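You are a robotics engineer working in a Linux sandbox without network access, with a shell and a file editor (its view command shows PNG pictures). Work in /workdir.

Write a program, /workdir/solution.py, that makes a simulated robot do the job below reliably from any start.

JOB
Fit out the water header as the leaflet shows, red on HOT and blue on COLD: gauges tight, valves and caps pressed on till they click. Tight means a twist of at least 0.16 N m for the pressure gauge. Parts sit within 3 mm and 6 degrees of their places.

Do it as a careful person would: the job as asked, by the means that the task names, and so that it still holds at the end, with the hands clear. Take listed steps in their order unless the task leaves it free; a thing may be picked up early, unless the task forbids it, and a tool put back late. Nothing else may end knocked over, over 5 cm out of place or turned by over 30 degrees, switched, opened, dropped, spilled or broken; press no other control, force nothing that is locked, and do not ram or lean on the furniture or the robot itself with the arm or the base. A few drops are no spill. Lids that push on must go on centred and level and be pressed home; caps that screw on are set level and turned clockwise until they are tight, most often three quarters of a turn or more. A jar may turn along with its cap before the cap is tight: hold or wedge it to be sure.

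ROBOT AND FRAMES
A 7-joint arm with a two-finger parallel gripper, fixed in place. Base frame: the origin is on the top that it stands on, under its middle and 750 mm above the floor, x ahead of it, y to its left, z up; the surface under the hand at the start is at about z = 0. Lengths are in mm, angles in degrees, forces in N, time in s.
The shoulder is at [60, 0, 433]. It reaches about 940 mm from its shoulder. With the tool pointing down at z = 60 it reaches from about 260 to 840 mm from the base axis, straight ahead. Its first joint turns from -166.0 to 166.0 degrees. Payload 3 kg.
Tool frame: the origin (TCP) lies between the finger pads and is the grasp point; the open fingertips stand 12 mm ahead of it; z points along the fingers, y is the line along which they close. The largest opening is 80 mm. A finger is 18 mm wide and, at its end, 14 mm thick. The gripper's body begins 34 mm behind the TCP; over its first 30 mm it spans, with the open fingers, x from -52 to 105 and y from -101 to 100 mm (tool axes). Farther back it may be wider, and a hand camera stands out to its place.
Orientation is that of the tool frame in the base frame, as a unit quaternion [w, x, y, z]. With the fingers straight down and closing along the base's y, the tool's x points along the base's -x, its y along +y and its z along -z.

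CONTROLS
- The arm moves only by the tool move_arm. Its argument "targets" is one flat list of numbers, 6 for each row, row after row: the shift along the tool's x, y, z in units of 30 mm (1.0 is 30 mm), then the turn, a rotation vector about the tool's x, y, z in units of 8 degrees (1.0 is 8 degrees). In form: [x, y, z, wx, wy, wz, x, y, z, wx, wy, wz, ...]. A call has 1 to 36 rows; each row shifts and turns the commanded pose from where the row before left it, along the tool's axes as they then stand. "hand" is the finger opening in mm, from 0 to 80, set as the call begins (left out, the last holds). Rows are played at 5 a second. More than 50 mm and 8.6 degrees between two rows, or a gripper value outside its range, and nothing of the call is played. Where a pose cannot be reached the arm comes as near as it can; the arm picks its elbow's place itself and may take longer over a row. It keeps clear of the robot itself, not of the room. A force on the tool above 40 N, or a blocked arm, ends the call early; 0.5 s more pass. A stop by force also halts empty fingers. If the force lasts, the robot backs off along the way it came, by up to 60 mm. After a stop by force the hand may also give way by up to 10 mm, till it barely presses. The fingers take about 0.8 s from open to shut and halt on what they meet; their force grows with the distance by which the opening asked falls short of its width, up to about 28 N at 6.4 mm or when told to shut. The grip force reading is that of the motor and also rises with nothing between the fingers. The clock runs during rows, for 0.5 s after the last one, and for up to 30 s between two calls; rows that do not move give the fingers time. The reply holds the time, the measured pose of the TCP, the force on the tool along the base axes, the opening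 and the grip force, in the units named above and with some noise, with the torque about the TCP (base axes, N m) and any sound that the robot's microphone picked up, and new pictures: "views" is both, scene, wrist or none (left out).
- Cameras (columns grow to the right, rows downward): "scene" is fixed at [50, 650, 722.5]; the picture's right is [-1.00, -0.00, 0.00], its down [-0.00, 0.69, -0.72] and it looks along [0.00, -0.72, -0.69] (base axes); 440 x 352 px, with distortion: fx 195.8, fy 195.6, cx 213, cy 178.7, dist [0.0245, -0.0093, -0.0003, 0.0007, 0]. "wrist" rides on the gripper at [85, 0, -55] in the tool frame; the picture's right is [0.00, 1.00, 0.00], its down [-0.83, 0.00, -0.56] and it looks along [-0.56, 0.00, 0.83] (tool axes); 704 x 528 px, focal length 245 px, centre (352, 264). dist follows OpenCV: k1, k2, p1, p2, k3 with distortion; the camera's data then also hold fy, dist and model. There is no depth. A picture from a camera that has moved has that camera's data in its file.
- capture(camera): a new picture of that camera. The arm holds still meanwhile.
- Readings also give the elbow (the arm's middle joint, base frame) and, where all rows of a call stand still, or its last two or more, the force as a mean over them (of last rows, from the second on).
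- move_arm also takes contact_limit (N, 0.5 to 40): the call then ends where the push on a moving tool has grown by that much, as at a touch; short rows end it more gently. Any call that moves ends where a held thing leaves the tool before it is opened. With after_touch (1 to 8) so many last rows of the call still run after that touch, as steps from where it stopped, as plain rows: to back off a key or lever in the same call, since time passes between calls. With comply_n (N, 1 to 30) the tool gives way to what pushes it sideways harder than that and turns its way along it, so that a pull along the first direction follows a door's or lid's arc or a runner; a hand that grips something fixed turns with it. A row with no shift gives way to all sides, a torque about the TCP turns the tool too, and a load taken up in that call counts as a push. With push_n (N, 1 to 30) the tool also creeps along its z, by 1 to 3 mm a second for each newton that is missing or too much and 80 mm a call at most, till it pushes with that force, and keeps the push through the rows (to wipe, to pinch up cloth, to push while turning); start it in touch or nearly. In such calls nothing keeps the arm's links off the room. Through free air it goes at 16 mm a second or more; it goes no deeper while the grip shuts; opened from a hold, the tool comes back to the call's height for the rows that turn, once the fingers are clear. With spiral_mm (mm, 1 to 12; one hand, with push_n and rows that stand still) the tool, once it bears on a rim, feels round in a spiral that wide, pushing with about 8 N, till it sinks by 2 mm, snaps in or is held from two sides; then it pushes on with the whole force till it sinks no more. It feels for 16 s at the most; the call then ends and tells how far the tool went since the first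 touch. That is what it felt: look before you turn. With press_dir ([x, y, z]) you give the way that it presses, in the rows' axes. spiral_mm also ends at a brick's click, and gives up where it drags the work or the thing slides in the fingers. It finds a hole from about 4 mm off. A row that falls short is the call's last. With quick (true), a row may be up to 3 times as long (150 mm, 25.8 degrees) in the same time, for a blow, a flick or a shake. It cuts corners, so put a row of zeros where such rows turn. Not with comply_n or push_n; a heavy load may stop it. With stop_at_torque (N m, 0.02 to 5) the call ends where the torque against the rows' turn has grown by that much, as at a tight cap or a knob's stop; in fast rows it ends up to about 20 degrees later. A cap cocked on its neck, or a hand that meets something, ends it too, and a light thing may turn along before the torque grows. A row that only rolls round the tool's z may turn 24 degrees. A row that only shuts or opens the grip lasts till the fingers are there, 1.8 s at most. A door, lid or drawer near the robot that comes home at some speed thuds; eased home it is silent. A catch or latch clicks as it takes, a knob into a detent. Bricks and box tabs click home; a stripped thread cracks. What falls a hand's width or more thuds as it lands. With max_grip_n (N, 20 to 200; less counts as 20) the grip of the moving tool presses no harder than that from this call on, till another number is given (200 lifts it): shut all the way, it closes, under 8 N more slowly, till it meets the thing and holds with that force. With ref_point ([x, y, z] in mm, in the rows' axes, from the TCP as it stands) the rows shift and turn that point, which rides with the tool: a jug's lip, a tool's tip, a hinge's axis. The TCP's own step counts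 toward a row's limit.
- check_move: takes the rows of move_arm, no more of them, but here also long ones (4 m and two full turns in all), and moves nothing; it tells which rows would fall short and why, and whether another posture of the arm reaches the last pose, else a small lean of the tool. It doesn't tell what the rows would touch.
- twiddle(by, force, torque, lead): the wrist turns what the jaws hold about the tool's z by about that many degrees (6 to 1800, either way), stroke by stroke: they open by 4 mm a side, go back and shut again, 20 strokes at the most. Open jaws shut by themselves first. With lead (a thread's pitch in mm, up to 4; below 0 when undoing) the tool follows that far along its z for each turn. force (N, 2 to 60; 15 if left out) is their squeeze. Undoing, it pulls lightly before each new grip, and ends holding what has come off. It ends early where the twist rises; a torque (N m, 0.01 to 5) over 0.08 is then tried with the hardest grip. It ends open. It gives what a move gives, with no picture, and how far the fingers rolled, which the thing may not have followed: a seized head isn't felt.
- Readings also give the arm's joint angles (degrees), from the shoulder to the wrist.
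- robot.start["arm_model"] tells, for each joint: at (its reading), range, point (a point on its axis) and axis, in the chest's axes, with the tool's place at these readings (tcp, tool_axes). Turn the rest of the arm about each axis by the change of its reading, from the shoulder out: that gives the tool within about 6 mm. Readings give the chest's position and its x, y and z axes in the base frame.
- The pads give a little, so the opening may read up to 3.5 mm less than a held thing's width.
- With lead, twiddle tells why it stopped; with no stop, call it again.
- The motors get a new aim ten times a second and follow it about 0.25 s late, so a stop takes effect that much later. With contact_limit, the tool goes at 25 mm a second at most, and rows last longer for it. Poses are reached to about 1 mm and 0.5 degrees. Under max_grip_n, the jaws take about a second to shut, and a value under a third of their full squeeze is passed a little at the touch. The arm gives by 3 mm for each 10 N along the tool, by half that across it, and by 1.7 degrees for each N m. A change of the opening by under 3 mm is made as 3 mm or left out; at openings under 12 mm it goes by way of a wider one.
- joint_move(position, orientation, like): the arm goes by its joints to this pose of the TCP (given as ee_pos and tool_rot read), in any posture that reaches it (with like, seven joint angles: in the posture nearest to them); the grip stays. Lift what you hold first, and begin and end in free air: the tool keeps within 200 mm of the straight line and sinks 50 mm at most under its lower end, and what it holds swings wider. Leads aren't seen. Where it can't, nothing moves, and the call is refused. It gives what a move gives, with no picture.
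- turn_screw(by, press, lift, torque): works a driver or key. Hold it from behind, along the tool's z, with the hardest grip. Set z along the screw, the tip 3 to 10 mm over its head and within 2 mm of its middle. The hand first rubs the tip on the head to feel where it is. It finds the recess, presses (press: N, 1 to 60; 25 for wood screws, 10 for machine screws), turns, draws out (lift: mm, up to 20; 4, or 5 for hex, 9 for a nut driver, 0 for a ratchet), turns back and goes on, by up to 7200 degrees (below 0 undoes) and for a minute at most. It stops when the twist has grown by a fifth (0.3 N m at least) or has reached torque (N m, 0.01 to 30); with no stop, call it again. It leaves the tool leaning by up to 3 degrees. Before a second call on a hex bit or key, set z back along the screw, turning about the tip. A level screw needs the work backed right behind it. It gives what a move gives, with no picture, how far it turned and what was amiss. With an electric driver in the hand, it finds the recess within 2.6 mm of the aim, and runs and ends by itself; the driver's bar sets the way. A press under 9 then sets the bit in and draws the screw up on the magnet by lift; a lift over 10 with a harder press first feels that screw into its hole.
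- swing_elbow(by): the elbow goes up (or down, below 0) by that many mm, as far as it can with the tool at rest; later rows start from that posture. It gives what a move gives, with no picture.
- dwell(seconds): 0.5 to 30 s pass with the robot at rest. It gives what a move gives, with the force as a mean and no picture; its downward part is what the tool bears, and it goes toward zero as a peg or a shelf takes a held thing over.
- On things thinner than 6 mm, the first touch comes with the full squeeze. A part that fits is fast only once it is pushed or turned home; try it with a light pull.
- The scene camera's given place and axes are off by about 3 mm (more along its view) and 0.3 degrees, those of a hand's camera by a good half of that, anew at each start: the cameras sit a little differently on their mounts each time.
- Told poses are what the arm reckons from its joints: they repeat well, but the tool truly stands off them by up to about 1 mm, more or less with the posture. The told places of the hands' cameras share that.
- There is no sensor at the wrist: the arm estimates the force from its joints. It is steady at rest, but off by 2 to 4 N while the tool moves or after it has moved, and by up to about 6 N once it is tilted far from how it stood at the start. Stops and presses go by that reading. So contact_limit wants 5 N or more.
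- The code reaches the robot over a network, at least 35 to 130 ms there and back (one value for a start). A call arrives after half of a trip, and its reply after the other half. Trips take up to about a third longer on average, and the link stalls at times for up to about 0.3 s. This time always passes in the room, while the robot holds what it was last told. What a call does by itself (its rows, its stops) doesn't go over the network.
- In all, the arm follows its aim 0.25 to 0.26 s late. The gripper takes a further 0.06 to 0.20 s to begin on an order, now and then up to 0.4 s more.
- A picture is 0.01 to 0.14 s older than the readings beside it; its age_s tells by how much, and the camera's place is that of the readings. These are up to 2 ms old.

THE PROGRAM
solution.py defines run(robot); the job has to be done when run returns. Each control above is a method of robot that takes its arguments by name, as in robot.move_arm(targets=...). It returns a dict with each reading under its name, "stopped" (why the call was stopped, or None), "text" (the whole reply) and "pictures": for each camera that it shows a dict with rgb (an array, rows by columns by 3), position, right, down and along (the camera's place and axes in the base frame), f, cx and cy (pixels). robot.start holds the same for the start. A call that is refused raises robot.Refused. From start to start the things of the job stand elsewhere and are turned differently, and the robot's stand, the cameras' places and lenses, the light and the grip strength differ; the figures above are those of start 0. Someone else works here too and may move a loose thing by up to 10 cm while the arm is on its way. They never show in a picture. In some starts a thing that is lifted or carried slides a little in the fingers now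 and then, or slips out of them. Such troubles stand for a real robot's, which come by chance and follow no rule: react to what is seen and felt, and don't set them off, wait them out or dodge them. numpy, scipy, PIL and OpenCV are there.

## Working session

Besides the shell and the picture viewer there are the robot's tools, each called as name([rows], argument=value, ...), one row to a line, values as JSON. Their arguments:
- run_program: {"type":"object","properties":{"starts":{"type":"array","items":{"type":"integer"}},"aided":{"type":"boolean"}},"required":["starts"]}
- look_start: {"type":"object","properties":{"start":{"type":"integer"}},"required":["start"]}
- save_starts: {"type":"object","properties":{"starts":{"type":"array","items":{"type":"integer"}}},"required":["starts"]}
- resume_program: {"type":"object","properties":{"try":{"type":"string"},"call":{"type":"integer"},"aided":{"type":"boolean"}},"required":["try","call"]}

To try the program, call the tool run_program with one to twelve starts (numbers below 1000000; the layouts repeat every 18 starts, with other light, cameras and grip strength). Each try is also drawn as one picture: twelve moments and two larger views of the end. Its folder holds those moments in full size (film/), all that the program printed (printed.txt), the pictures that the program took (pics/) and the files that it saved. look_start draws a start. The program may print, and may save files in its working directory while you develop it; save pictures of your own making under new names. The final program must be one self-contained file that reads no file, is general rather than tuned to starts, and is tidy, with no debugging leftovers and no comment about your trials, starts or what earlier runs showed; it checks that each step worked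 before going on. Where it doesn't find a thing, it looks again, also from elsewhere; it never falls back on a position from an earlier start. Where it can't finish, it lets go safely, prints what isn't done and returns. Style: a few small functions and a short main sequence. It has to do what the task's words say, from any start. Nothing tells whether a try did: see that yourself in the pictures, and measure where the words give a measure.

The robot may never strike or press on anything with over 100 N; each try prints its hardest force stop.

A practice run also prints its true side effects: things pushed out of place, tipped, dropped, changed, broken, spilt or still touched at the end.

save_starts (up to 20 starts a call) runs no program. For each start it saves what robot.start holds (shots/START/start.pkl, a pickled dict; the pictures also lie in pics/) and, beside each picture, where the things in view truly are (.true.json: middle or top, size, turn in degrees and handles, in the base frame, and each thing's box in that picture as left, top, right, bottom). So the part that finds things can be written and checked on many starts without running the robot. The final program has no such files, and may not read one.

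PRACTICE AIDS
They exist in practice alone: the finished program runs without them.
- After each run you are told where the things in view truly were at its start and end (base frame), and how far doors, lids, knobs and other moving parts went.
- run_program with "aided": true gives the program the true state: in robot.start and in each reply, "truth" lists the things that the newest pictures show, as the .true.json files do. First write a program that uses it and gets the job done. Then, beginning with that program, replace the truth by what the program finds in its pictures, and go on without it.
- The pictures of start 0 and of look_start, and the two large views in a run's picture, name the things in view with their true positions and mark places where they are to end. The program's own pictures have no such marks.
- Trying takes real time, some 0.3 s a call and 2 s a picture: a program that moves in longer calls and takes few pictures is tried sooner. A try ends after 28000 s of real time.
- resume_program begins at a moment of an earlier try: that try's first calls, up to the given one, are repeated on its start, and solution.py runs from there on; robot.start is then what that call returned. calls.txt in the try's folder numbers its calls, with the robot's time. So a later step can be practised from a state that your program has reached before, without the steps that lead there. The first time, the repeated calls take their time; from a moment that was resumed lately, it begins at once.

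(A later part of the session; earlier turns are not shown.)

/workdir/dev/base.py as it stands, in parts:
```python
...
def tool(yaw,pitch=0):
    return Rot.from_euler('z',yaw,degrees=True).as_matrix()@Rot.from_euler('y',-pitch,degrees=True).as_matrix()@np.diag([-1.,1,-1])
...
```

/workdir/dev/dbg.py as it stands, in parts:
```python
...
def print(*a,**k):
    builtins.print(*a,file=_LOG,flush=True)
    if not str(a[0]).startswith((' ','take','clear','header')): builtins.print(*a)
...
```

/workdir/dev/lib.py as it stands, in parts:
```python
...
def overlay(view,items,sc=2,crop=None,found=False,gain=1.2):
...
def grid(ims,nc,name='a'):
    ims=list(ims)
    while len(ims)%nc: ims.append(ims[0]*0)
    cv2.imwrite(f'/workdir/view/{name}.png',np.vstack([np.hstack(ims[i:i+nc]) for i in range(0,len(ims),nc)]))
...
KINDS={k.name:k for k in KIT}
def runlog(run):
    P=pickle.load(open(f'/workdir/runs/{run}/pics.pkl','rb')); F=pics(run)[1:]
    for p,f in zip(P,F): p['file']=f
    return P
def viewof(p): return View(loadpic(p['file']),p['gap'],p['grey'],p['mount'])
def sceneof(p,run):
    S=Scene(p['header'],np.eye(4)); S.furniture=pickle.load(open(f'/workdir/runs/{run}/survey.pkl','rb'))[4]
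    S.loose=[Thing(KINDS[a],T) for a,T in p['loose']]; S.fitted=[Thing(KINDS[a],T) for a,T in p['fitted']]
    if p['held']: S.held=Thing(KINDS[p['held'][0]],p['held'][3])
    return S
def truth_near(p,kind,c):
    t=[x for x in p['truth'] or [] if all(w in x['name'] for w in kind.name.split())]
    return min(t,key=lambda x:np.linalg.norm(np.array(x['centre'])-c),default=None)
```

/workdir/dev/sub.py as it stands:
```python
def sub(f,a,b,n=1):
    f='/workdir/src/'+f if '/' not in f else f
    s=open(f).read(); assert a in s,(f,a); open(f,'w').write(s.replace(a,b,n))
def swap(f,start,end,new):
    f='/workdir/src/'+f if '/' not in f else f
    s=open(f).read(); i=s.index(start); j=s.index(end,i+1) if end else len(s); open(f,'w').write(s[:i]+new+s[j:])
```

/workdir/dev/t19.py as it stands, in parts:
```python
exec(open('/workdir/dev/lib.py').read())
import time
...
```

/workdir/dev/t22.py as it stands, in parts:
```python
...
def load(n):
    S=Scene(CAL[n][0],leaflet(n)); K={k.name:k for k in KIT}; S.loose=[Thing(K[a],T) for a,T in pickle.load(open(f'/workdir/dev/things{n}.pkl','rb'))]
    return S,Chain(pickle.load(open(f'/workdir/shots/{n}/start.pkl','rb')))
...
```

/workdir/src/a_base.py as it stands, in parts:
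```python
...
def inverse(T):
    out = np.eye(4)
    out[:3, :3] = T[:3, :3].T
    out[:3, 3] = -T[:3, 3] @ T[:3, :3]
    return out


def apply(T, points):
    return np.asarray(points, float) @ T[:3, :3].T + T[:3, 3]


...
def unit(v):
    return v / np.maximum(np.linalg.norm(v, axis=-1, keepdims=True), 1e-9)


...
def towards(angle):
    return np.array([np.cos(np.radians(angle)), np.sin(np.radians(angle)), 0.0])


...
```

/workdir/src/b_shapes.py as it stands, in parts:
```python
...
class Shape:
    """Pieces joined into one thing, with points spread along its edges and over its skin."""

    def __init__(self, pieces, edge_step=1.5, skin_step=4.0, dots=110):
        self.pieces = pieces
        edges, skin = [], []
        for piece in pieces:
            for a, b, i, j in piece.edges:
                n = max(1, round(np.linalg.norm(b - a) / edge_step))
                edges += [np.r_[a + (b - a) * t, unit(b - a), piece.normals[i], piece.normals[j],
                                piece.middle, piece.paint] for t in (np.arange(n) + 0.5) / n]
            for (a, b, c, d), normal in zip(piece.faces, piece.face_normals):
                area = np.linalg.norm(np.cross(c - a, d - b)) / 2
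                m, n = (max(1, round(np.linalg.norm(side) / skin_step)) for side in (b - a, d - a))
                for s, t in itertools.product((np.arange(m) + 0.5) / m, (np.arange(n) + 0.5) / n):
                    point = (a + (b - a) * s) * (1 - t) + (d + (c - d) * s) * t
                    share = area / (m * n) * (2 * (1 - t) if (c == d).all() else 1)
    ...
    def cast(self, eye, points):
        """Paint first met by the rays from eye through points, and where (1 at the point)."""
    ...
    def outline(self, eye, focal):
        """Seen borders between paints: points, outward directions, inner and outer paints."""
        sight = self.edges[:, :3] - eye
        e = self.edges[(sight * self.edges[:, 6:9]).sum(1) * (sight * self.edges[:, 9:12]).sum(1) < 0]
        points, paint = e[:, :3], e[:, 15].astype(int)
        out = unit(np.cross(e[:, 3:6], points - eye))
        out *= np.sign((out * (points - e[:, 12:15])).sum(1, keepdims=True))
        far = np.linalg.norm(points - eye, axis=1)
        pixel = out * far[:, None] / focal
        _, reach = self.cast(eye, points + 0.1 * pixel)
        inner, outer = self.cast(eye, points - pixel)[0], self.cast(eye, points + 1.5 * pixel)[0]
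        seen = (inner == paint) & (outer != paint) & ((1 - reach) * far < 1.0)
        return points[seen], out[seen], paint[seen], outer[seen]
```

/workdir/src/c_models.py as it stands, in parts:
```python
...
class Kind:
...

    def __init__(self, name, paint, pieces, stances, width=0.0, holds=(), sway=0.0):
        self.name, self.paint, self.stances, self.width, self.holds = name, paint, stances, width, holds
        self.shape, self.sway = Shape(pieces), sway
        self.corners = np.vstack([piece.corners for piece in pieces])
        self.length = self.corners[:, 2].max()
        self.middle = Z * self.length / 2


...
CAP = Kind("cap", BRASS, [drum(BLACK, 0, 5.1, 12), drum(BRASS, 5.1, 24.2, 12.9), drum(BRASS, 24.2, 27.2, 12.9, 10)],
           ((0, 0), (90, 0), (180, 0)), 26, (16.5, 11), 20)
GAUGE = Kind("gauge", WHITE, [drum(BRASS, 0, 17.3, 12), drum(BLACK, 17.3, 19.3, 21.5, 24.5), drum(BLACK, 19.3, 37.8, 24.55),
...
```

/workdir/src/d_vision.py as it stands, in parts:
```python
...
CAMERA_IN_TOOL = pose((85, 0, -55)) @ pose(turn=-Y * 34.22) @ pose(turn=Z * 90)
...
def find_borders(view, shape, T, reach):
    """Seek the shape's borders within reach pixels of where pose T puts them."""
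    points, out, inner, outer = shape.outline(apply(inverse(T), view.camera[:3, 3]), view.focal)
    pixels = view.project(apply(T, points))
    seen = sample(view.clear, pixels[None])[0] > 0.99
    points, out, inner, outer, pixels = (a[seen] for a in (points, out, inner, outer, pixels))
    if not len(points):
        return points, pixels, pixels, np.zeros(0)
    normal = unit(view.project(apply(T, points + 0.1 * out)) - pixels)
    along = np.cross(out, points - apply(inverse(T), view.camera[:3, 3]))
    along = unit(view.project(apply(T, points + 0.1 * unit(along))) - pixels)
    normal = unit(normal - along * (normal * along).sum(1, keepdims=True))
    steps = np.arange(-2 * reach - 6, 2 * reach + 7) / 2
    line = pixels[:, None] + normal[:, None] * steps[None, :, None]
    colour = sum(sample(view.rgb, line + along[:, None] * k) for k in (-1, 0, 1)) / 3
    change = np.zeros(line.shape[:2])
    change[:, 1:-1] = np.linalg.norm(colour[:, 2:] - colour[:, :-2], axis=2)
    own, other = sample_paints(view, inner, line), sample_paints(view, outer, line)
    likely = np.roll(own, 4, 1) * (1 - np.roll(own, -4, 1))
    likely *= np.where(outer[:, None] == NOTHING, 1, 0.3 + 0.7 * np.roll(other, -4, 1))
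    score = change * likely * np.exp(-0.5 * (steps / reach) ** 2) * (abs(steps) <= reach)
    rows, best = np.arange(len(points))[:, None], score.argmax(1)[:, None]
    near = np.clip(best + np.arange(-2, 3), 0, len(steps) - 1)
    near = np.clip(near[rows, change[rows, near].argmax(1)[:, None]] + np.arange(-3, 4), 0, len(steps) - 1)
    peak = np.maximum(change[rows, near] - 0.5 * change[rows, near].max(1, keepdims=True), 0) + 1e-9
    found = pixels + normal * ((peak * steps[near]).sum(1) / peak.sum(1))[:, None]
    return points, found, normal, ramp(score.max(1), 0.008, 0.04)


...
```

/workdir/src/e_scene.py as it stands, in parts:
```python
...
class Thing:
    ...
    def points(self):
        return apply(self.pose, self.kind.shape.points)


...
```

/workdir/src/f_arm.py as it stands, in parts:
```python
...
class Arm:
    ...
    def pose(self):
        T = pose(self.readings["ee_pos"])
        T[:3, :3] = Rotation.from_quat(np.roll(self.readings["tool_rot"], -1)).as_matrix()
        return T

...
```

```bash
cd /workdir; grep -n -B14 -A22 -m1 'SLID cap' runs/020_start5/log.txt | cut -c1-210; cat > dev/t31.py <<'EOF'
exec(open('/workdir/dev/lib.py').read())
run=sys.argv[1]; P=runlog(run); ims=[]
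for i in eval(sys.argv[2]):
    p=P[i-1]; v=viewof(p); items=[]
    if p['held']:
        kind=KINDS[p['held'][0]]; items=[(kind.shape,v.tool@p['held'][1])]
        t=truth_near(p,kind,v.tool[:3,3]); print(i,p['n'],np.round(p['held'][2]),'tcp',v.tool[:3,3],'believed',Thing(kind,items[0][1]).centre,t and (t['centre'],t['tilt']))
    else:
        S=sceneof(p,run); items=[(t.kind.shape,t.pose) for t in S.loose+S.fitted if apply(inverse(v.camera),t.centre)[2]>20]
    im=overlay(v,items,sc=float(sys.argv[4]) if len(sys.argv)>4 else 1.5,crop=eval(sys.argv[3])); cv2.putText(im,str(i),(3,16),0,.55,(0,255,255),2); ims.append(im)
grid(ims,int(sys.argv[5]) if len(sys.argv)>5 else 4)
EOF
```

```text
51- #46 move_arm {'hand': 36.0} t 110.5 p [ 412.2 -445.8   20.1] F [1.8, -0.2, -0.5] gap 36.0 j [-36  53 -16 110  36  22 -50]  
52- #47 move_arm {} t 112.2 p [ 411.8 -445.9   64.7] F [1.7, -0.2, -3.4] gap 36.0 j [-33  47 -19 114  34  25 -48]  
53-clear cap [-186.22 -104.46   13.56] (16.5, 40.05500342175735, -30, 0, 0, 18)
54- #48 move_arm {'hand': 44.0} t 120.5 p [-186.1 -103.2  137.4] F [2.9, -1.0, -1.1] gap 43.8 j [ 44  10   5 162   6  38   4]  
55- #49 move_arm {} t 121.7 p [-186.  -102.1   85.3] F [1.0, 0.9, -1.7] gap 43.8 j [ 44  22   5 158   5  29   4]  
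56- #50 picture 16
57- #51 move_arm {} t 122.9 p [-187.  -102.5   70.2] F [1.4, 0.6, -2.4] gap 43.8 j [ 44  26   5 157   5  27   4]  
58- #52 move_arm {'contact_limit': 8} t 126.0 p [-187.3 -101.9   19.7] F [2.5, 0.0, -0.2] gap 43.8 j [ 45  37   4 152   6  20   3]  
59- #53 move_arm {'hand': 0.0} t 127.2 p [-186.8 -101.8   19.8] F [2.3, -0.3, 0.1] gap 24.9 j [ 44  37   4 152   6  20   2]  
60- #54 move_arm {} t 128.8 p [-186.6 -101.2   50.3] F [1.1, 0.1, -2.6] gap 24.9 j [ 44  30   4 155   6  24   3]  
61- #55 move_arm {} t 132.0 p [-445.4 -101.8   95.2] F [2.5, 0.1, -3.3] gap 24.9 j [ 64  30  21 141  15  35  26]  
62- #56 move_arm {} t 133.2 p [-445.3 -101.2   46.3] F [1.7, 0.8, -1.6] gap 24.9 j [ 66  38  19 138  13  30  26]  
63- #57 picture 17
64-   held cap [0.5  0.06 0.53] [ 0.01 -0.29 -0.14] 0.23
65:SLID cap [-1.66  0.01  1.7 ] [-0.    0.12 -0.  ] 0.41
66- #58 move_arm {'contact_limit': 5} t 136.3 p [-445.3 -101.6   19.7] F [2.3, 1.8, -0.8] gap 24.9 j [ 67  43  18 135  12  28  25] stopped in row 11: the force on the tool changed by as much as was asked; the c
67- #59 move_arm {'hand': 44.0} t 137.4 p [-445.4 -101.7   19.6] F [2.1, 2.0, -1.5] gap 43.8 j [ 67  43  18 135  12  28  25]  
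68- #60 move_arm {} t 139.0 p [-445.4 -101.4   64.6] F [2.3, 0.1, -2.6] gap 43.8 j [ 65  35  20 139  14  32  26]  
69-take gauge on HOT [483.03 -72.09  19.28] 0 [ 28. 119.   0.   0.   0.  18.] 0.0 True
70- #61 move_arm {'hand': 68.0} t 155.7 p [401.6  25.3 315. ] F [2.7, 1.7, 0.2] gap 67.9 j [  -4   30   -9   94    8   59 -128]  
71- #62 move_arm {'hand': 68.0} t 157.5 p [483.6 -72.8 312.3] F [1.5, 1.7, -1.0] gap 67.9 j [ -14   33  -10   89    7   58 -144]  
72- #63 move_arm {} t 159.3 p [482.9 -72.9  94.8] F [2.8, 0.7, -0.4] gap 67.9 j [ -16   55   -7   87    9   39 -146]  
73- #64 picture 18
74- #65 move_arm {} t 160.5 p [483.6 -71.6  82.8] F [1.5, 0.8, 0.1] gap 67.9 j [ -15   57   -8   86   11   39 -147]  
75- #66 move_arm {'contact_limit': 8} t 163.6 p [483.3 -71.3  33.2] F [2.3, 1.1, 0.9] gap 67.9 j [ -16   63   -7   81   11   36 -146]  
76- #67 move_arm {'hand': 0.0} t 165.1 p [483.4 -71.3  33.4] F [2.3, 0.9, 0.6] gap 48.4 j [ -16   63   -7   81   11   36 -146]  
77- #68 move_arm {} t 166.8 p [483.5 -71.3  63.2] F [1.5, 1.1, -3.4] gap 48.4 j [ -16   59   -7   84   10   38 -146]  
78- #69 move_arm {} t 170.8 p [164.4  42.  138.2] F [2.0, 0.8, -2.2] gap 48.4 j [ 29  28 -20 133  26  22 -58]  
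79- #70 move_arm {} t 171.8 p [164.9  42.7 132. ] F [1.8, 1.3, -1.5] gap 48.4 j [ 29  29 -20 133  26  21 -58]  
80- #71 move_arm {} t 172.8 p [164.8  42.5 118.5] F [0.8, 0.8, -1.8] gap 48.4 j [ 28  32 -19 132  29  20 -60]  
81- #72 picture 19
82-   held gauge [-0.85  0.03  0.46] [-0.18  0.7  -2.01] 0.72
83-   site [ 0.17 -0.02 -0.05]
84- #73 move_arm {} t 174.2 p [165.   41.7 107.4] F [0.7, 0.4, -1.0] gap 48.4 j [ 27  33 -18 132  30  19 -61]  
85- #74 move_arm {'contact_limit': 7} t 176.6 p [164.8  41.8  94. ] F [1.7, 1.0, -0.6] gap 48.4 j [ 26  35 -16 131  31  18 -62] stopped in row 9: the force on the tool changed by as much as was asked; the comma
86-   foot 60.46225673597589 mouth 68.0 seat 56.0
87- #75 twiddle {'by': 720, 'force': 15, 'lead': 1.5, 'torque': 0.25} t 220.1 p [165.   42.3  91.3] F [1.9, -0.1, -0.9] gap 73.4 j [ 40  40 -29 128  51  24 105]  {'fingers rolled': '720.0', 'strokes': '5'}
```

```bash
cd /workdir; grep -E -A1 'picture|take|clear' runs/020_start5/log.txt | grep -B2 -A0 -E 'held cap|SLID' | grep -vE '^--|move_arm' | cut -c1-130 | head -90
```

```text
 #32 picture 13
   held cap [-0.8   0.01  0.07] [-0.    0.61  0.03] 0.58
 #44 picture 15
   held cap [-0.76  0.04  0.42] [-0.01  0.49  0.02] 0.85
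 #57 picture 17
   held cap [0.5  0.06 0.53] [ 0.01 -0.29 -0.14] 0.23
 #515 picture 83
   held cap [-0.4   0.06 -0.17] [-0.   -0.02  0.07] 0.43
 #534 picture 86
   held cap [-0.15  0.1  -0.11] [-0.02  0.03 -0.14] 0.45
 #552 picture 89
   held cap [-0.61  0.06 -0.15] [-0.    0.14  0.07] 0.57
 #571 picture 92
   held cap [-0.41  0.09  0.21] [-0.03  0.17 -0.17] 0.38
 #574 picture 93
   held cap [ 0.17  0.03 -0.18] [0.   0.05 0.48] 0.82
 #590 picture 96
   held cap [-0.78  0.06  0.08] [-0.03  0.21 -0.39] 0.42
 #594 picture 97
   held cap [ 0.2   0.01 -0.2 ] [ 0.   -0.07  0.25] 0.84
 #610 picture 100
   held cap [ 1.86 -0.01  0.43] [0.   0.53 0.14] 0.1
 #614 picture 101
   held cap [ 0.05 -0.05 -0.23] [ 0.02  0.16 -0.04] 0.76
 #630 picture 104
   held cap [-0.05  0.08  0.32] [-0.01  0.17 -0.6 ] 0.43
 #635 picture 105
   held cap [ 0.16  0.   -0.05] [-0.    0.05  0.25] 0.69
 #637 picture 106
   held cap [-0.03 -0.02  0.  ] [-0.01 -0.03  0.09] 0.8
 #655 picture 110
   held cap [ 4.93  0.41 -0.11] [-0.04  1.1  -2.13] 0.6
 #657 picture 111
   held cap [-0.08  0.14 -0.04] [-0.02 -0.2  -0.48] 0.86
 #670 picture 113
   held cap [-0.32  0.01  0.34] [-0.02  0.16 -0.54] 0.38
 #674 picture 114
   held cap [ 0.28  0.03 -0.19] [0.01 0.17 0.28] 0.76
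 #698 picture 118
   held cap [ 4.79  0.11 -0.86] [-0.02  0.79 -0.25] 0.56
 #701 picture 119
   held cap [ 0.17 -0.   -0.09] [ 0.  -0.2 -0. ] 0.6
 #718 picture 122
   held cap [-0.68  0.02  0.07] [-0.03  0.06 -0.35] 0.38
 #721 picture 123
   held cap [0.01 0.09 0.02] [-0.    0.01  0.81] 0.71
 #723 picture 124
   held cap [-0.02 -0.02  0.03] [0.01 0.17 0.33] 0.81
 #744 picture 128
   held cap [-0.24 -0.02 -0.07] [ 0.01 -0.03  0.08] 0.08
 #748 picture 129
   held cap [ 0.28 -0.02  0.03] [-0.    0.03  0.41] 0.15
```

```bash
cd /workdir; OMP_NUM_THREADS=1 python3 dev/t31.py 020_start5 '(13,15,17,83,89,92,93,96,97,100,101,110)' '(252,240,452,450)' 2.2 4
```

```text
13 32 [16. 45. 15.  0.  2. 10.] tcp [ 547.12 -345.38   41.92] believed [ 550.25 -346.21   37.44] ([550.0, -345.0, 38.0], 0)
15 44 [16. 51.  0.  0.  2. 10.] tcp [ 393.34 -472.77   45.62] believed [ 395.48 -473.97   39.05] ([395.0, -473.0, 39.0], 0)
17 57 [ 16.  40. -30.   0.   0.  18.] tcp [ 31.2  377.37  46.49] believed [ 29.39 375.59  40.18] ([29.0, 376.0, 40.0], 0)
83 515 [ 16. -66.   0.   0.   0.  18.] tcp [394.21 216.75 211.99] believed [394.3  216.87 204.57] ([394.0, 217.0, 205.0], 0)
89 552 [16. 40.  0.  0.  0. 18.] tcp [500.71 110.2  212.39] believed [500.54 110.04 205.02] ([447.0, 164.0, 170.0], 0)
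92 571 [ 16.  33. -15.   0.   0.  18.] tcp [336.76 158.59 213.72] believed [335.75 157.61 205.98] ([336.0, 158.0, 206.0], 0)
93 574 [ 16.  33. -15.   0.   0.  18.] tcp [ 37.02 379.12  46.4 ] believed [ 29.37 374.79  44.55] ([37.0, 380.0, 39.0], 15)
96 590 [ 16.  46. -15.   0.   0.  18.] tcp [336.55 158.78 209.65] believed [335.49 157.82 203.47] ([335.0, 159.0, 203.0], 0)
97 594 [ 16.  46. -15.   0.   0.  18.] tcp [ 487.34 -213.57   43.68] believed [ 480.94 -219.83   43.42] ([488.0, -212.0, 37.0], 15)
100 610 [16. 53. 30.  0.  0. 18.] tcp [336.02 158.45 212.68] believed [334.36 156.91 204.01] ([335.0, 158.0, 195.0], 47)
101 614 [16. 53. 30.  0.  0. 18.] tcp [ 508.33 -266.42   51.96] believed [ 522.62 -262.62   39.24] ([520.0, -263.0, 39.0], 0)
110 655 [ 16. 262.   0.   0.   0.  18.] tcp [ 480.5  -252.27   46.1 ] believed [ 481.65 -247.85   38.79] ([482.0, -246.0, 34.0], 47)
```

View /workdir/view/a.png

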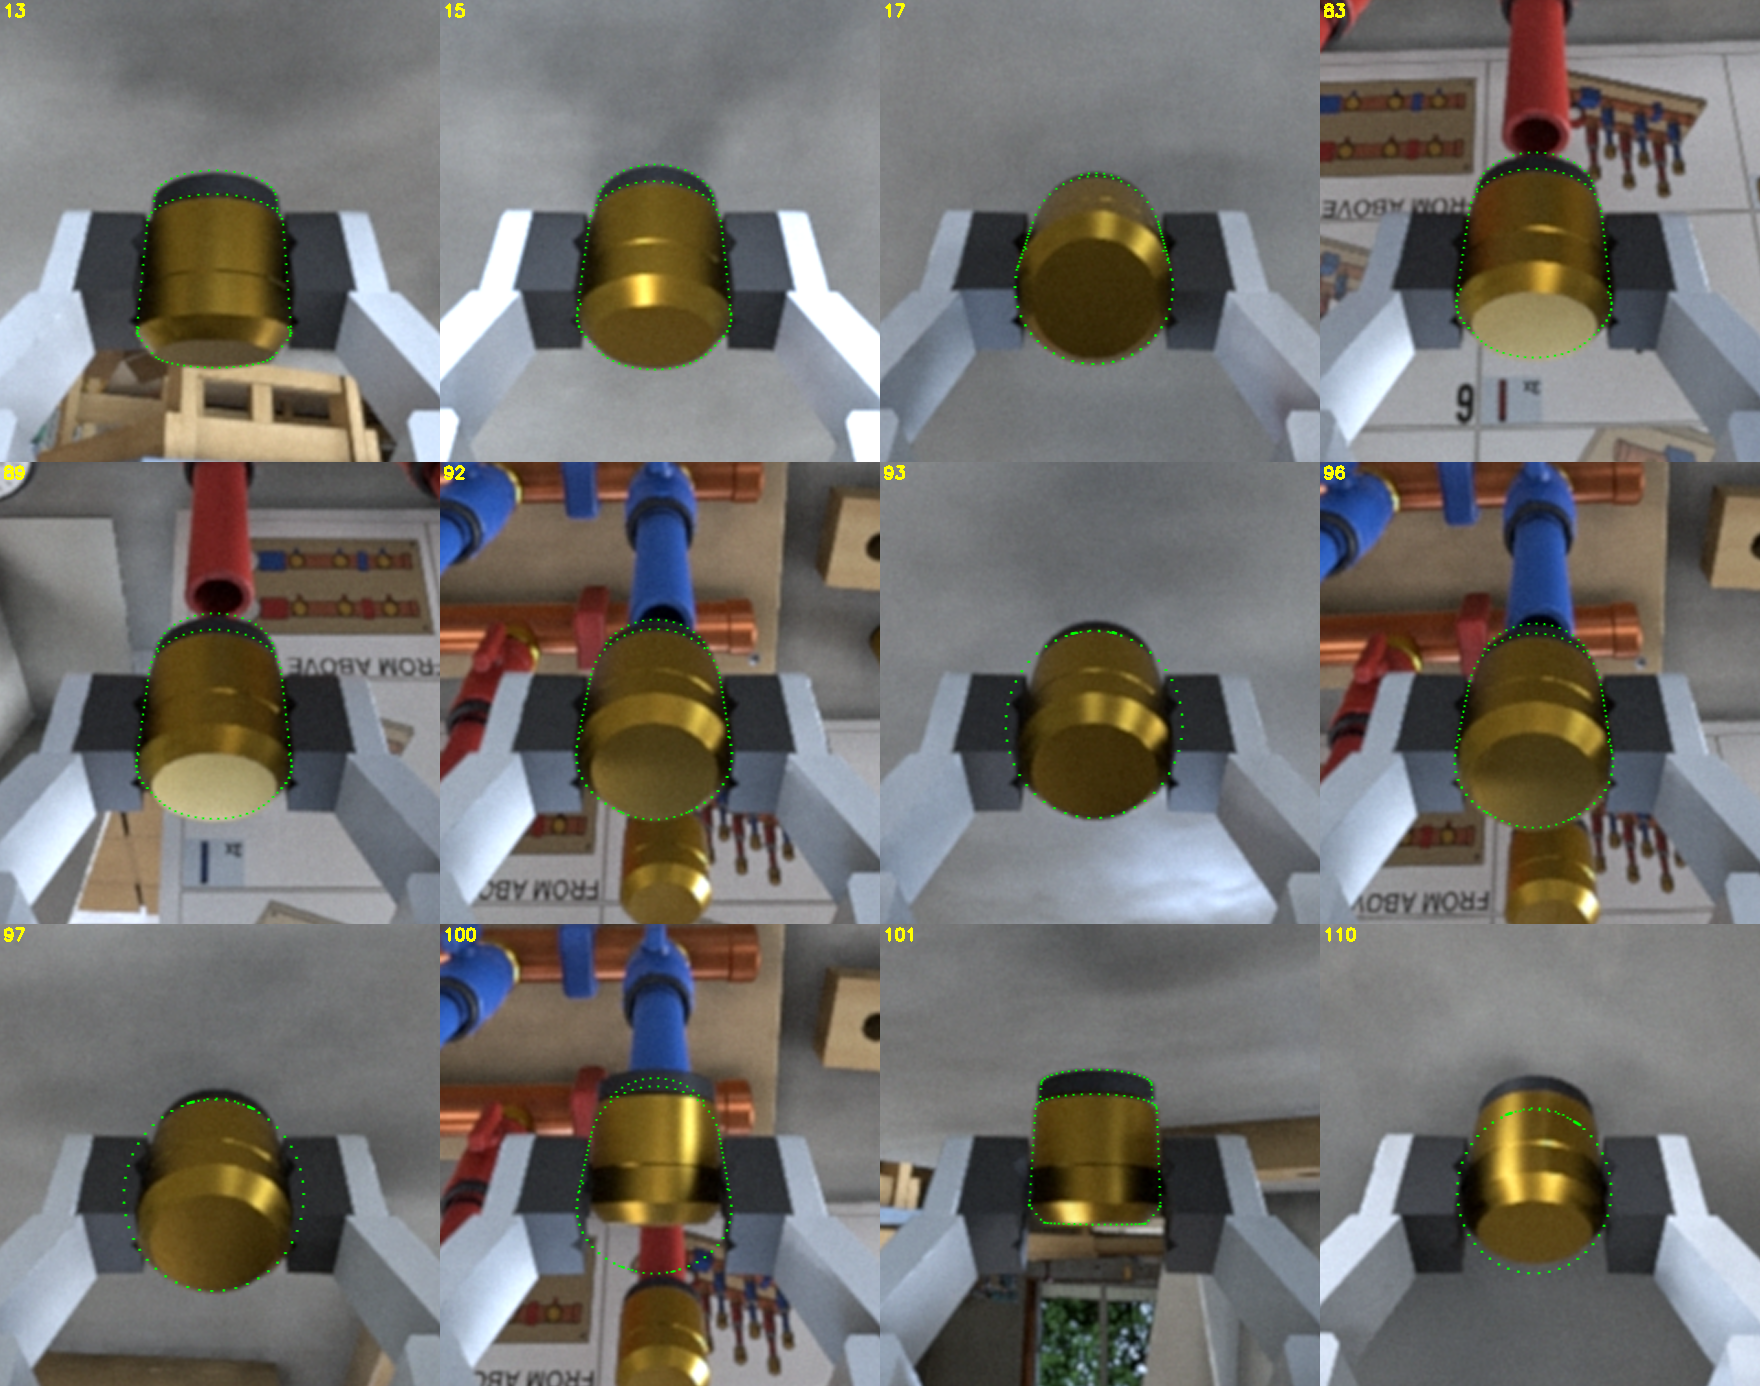

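```bash
cd /workdir; cat > dev/t32.py <<'EOF'
exec(open('/workdir/dev/lib.py').read())
for run in sys.argv[1:]:
  P=runlog(run); last=None
  for i,p in enumerate(P,1):
    if not p['held']: last=None; continue
    c=json.load(open(p['file']+'.json')); told=pose(c['position']); told[:3,:3]=np.c_[c['right'],c['down'],c['along']]; tool=told@inverse(CAMERA_IN_TOOL)
    kind=KINDS[p['held'][0]]; th=Thing(kind,tool@p['held'][1]); pts=apply(th.pose,kind.corners); 
    mid=apply(th.pose,(kind.corners.min(0)+kind.corners.max(0))/2)
    t=truth_near(p,kind,mid)
    if t and np.linalg.norm(t['centre']-mid)<25:
        d=tool[:3,:3].T@(t['centre']-mid)
        if np.linalg.norm(d)>2.2 or abs(t['tilt']-th.tilt)>2.5: print(run,i,'first' if last is None else 'again',kind.name,'d_tool',d.round(1),'tilt',round(th.tilt),t['tilt'])
    last=i
EOF
python3 dev/t32.py 020_start1 020_start8 020_start12 020_start5; grep -B12 -A25 'slipped' runs/020_start12/log.txt | cut -c1-250
```

```text
020_start1 14 again cap d_tool [ 4.9  1.  -2.2] tilt 1 17
020_start1 29 first red valve d_tool [2.3 0.4 2.2] tilt 0 1
020_start1 42 first blue valve d_tool [1.9 0.7 1.9] tilt 9 8
020_start1 52 first blue valve d_tool [0.2 2.3 0.5] tilt 90 90
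020_start8 104 again cap d_tool [-2.1  0.4 -0.3] tilt 1 5
020_start8 105 again cap d_tool [11.8  1.2 -3.8] tilt 11 22
020_start12 29 first red valve d_tool [ 1.8 -1.6  1.8] tilt 91 91
020_start12 33 first red valve d_tool [ 0.5 -0.6  2.8] tilt 0 1
020_start5 40 first red valve d_tool [-0.1  0.   2.4] tilt 91 90
020_start5 93 again cap d_tool [-9.2  0.7  5.6] tilt 46 15
020_start5 97 again cap d_tool [-10.5   0.5   6.4] tilt 46 15
020_start5 100 first cap d_tool [-3.9  0.3  8.2] tilt 0 47
020_start5 101 again cap d_tool [ 2.4  0.3 -1.1] tilt 0 0
020_start5 105 again cap d_tool [-7.5 -0.7  7.1] tilt 57 15
020_start5 106 again cap d_tool [-9.1 -0.   6.4] tilt 46 15
020_start5 110 first cap d_tool [-2.2 -0.1  4.6] tilt 0 47
020_start5 111 again cap d_tool [-9.5 -0.7  7.6] tilt 15 30
020_start5 114 again cap d_tool [-8.5  0.7  6.5] tilt 57 15
020_start5 118 first cap d_tool [-3.8  0.   4.8] tilt 0 46
020_start5 123 again cap d_tool [-5.8  0.5  3. ] tilt 38 15
020_start5 124 again cap d_tool [-8.   0.3  8.2] tilt 65 15
020_start5 128 first cap d_tool [-1.3  0.3  6.4] tilt 0 58
020_start5 129 again cap d_tool [2.5 0.9 0.2] tilt 4 82
   held red valve [-1.47  0.36  0.24] [-0.05 -0.37 -0.29] 0.84
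 #193 move_arm {'contact_limit': 5} t 548.0 p [-445.6 -187.2   19.9] F [1.7, 0.3, 2.0] gap 56.6 j [ 31  44  23 136 -99  29 -20] stopped in row 11: the force on the tool changed by as much as was asked; the commanded po 
 #194 move_arm {'hand': 75.0} t 548.9 p [-445.  -187.7   19.8] F [1.4, 0.1, 1.1] gap 74.9 j [  31   44   23  136 -100   29  -20]  
 #195 move_arm {} t 550.5 p [-444.7 -187.8   64.8] F [1.4, -0.3, -0.9] gap 74.9 j [ 29  36  25 141 -92  28 -26]  
take red valve on HOT outlet 3 [-444.95 -186.07   13.7 ] 91 [ 48.  75. -45.   0.   0.  18.] 8.0 False
 #196 move_arm {'hand': 43.0} t 555.2 p [-466.4 -181.4   89.1] F [-0.2, -1.5, -0.2] gap 42.5 j [ 37  46  28 114 -28  74  10]  
 #197 move_arm {} t 556.1 p [-466.4 -181.3   83.5] F [-1.3, -0.5, -0.2] gap 42.5 j [ 37  47  27 114 -28  73  10]  
 #198 picture 37
 #199 move_arm {} t 557.3 p [-466.1 -179.8   68.2] F [-1.5, -1.0, 1.5] gap 42.5 j [ 37  49  26 113 -29  72  10]  
 #200 move_arm {'contact_limit': 8} t 560.0 p [-466.5 -178.7   18.9] F [-2.8, 0.0, 1.6] gap 42.5 j [ 40  56  24 108 -31  70  11]  
 #201 move_arm {'hand': 0.0} t 561.2 p [-466.5 -178.6   19. ] F [-3.0, 0.0, 1.7] gap 25.0 j [ 40  56  24 108 -31  70  11]  
 #202 move_arm {} t 562.4 p [-466.3 -179.3   48.4] F [-0.2, -0.7, -0.8] gap 0.0 j [ 38  52  26 111 -30  71  11] stopped in row 4: the held thing left the tool; the commanded pose is now the measured one 
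red valve on HOT outlet 3: the part slipped out of the fingers
 #203 move_arm {} t 563.4 p [-466.5 -179.4   88.6] F [-0.8, -0.7, -1.2] gap 0.0 j [ 36  46  28 114 -28  74  10]  
 #204 move_arm {'hand': 43.0} t 568.8 p [ 75.2  42.  163.4] F [1.5, -0.1, -0.4] gap 42.5 j [-28  17   4 145  -4  18 -19]  
 #205 picture 38
   on seat 0.0 0.54
 #206 move_arm {'hand': 80.0} t 571.3 p [ 49.7   0.1 269.8] F [1.9, -1.8, -1.2] gap 79.6 j [-26  -3   5 148  -5  45 -17]  
 #207 picture 39
 #208 move_arm {'hand': 80.0} t 574.2 p [275.5   0.7 269.9] F [0.0, 0.0, -0.5] gap 79.6 j [-41  14  -2 124  -8  49 -37]  
 #209 picture 40
 #210 move_arm {'hand': 80.0} t 577.2 p [  86.4 -143.5  269.8] F [1.9, -1.8, -0.9] gap 79.6 j [-36 -22   1 168  -8  43 -29]  
 #211 picture 41
 #212 move_arm {'hand': 80.0} t 580.4 p [-175.5    0.2  269.8] F [0.9, -2.2, -1.1] gap 79.6 j [-12  -6  24 151   6  45   6]  
 #213 picture 42
take red valve on HOT outlet 3 [-445.91 -184.25   13.74] 90 [ 48.  76. -45.   0.   0.  18.] 8.0 False
 #214 move_arm {'hand': 43.0} t 585.4 p [-467.3 -179.4   84.1] F [1.5, -1.4, -1.4] gap 42.5 j [ 31  50  33 113 -34  76  13]  
UNWIND [ 31.2  49.6  33.3 113.2 -33.8  75.9  12.8] [ 65.33  42.07  -0.64 114.65  -8.52  67.88  -5.35]
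 #215 move_arm {} t 587.4 p [-467.3 -178.9  340.2] F [-0.7, -0.1, -0.1] gap 42.5 j [ 21  18  47 116 -16  98   0]  
 #216 joint_move {} t 589.4 p [-476.6 -174.8  399.7] F [2.1, -0.4, -1.4] gap 42.5 j [ 60 -18   2 143   0  55   0]  
 #217 move_arm {} t 590.4 p [-476.6 -174.7  399.6] F [2.2, -0.3, -1.3] gap 42.5 j [ 59 -18   2 143   0  55   0]  
 #218 move_arm {'hand': 43.0} t 593.6 p [-467.5 -178.6   83.9] F [-1.0, 0.3, 0.0] gap 42.5 j [ 62  42   2 114 -11  68  -4]  
 #219 picture 43
 #220 move_arm {} t 594.7 p [-467.7 -179.6   69.2] F [-0.7, 0.2, 1.9] gap 42.5 j [ 62  44   2 114 -11  67  -4]  
 #221 move_arm {'contact_limit': 8} t 597.6 p [-467.4 -179.7   19.2] F [-0.5, -1.7, 1.5] gap 42.5 j [ 62  52   2 110 -12  64  -3]  
 #222 move_arm {'hand': 0.0} t 598.8 p [-467.4 -179.6   19.2] F [-0.2, -1.7, 1.6] gap 24.6 j [ 62  52   2 110 -12  64  -3]  
 #223 move_arm {} t 600.4 p [-467.8 -179.5   48.7] F [-0.9, -1.2, -2.7] gap 24.6 j [ 62  47   2 112 -11  66  -3]  
 #224 move_arm {} t 605.7 p [-442.7 -180.8   76.8] F [0.4, -2.2, -1.8] gap 24.6 j [ -11   52   46  142    9   22 -129]  
```

```bash
cd /workdir; python3 - <<'EOF'
exec(open('/workdir/dev/sub.py').read())
sub('b_shapes.py','''    """Pieces joined into one thing, with points spread along its edges and over its skin."""

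    def __init__(self, pieces, edge_step=1.5, skin_step=4.0, dots=110):
        self.pieces = pieces
''','''    """Pieces joined into one thing, with points spread along its edges and over its skin.
    Its creases are rings (z, radius) that show from close by, though the paint does not change there."""

    def __init__(self, pieces, edge_step=1.5, skin_step=4.0, dots=110, creases=()):
        self.pieces = pieces
        self.creases = np.array([np.r_[towards(a) * r + Z * z, towards(a + 90)]
                                 for z, r in creases for a in range(0, 360, 8)]).reshape(-1, 6)
''')
sub('b_shapes.py','''        return points[seen], out[seen], paint[seen], outer[seen]
''','''        sight = self.creases[:, :3] - eye
        own, reach = self.cast(eye, self.creases[:, :3])
        shows = (abs(1 - reach) * far.mean() < 0.6) & (far.mean() < 0.8 * focal)
        creases = self.creases[:, :3], unit(np.cross(self.creases[:, 3:], sight)), own, own
        return [np.concatenate([a[seen], b[shows]]) for a, b in zip((points, out, paint, outer), creases)]
''')
sub('d_vision.py','''    score = change * likely *''','''    likely[inner == outer] = 0.7
    score = change * likely *''')
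sub('c_models.py','''sway=0.0):''','''sway=0.0, creases=()):''')
sub('c_models.py','''Shape(pieces), sway''','''Shape(pieces, creases=creases), sway''')
sub('c_models.py','''26, (16.5, 11), 20)''','''26, (16.5, 11), 20, ((24.2, 12.9), (27.2, 10)))''')
EOF
OMP_NUM_THREADS=1 python3 dev/t31.py 020_start5 '(13,15,17,83,89,92,16,82)' '(252,220,452,450)' 2.2 4
```

```text
13 32 [16. 45. 15.  0.  2. 10.] tcp [ 547.12 -345.38   41.92] believed [ 550.25 -346.21   37.44] ([550.0, -345.0, 38.0], 0)
15 44 [16. 51.  0.  0.  2. 10.] tcp [ 393.34 -472.77   45.62] believed [ 395.48 -473.97   39.05] ([395.0, -473.0, 39.0], 0)
17 57 [ 16.  40. -30.   0.   0.  18.] tcp [ 31.2  377.37  46.49] believed [ 29.39 375.59  40.18] ([29.0, 376.0, 40.0], 0)
83 515 [ 16. -66.   0.   0.   0.  18.] tcp [394.21 216.75 211.99] believed [394.3  216.87 204.57] ([394.0, 217.0, 205.0], 0)
89 552 [16. 40.  0.  0.  0. 18.] tcp [500.71 110.2  212.39] believed [500.54 110.04 205.02] ([447.0, 164.0, 170.0], 0)
92 571 [ 16.  33. -15.   0.   0.  18.] tcp [336.76 158.59 213.72] believed [335.75 157.61 205.98] ([336.0, 158.0, 206.0], 0)
```

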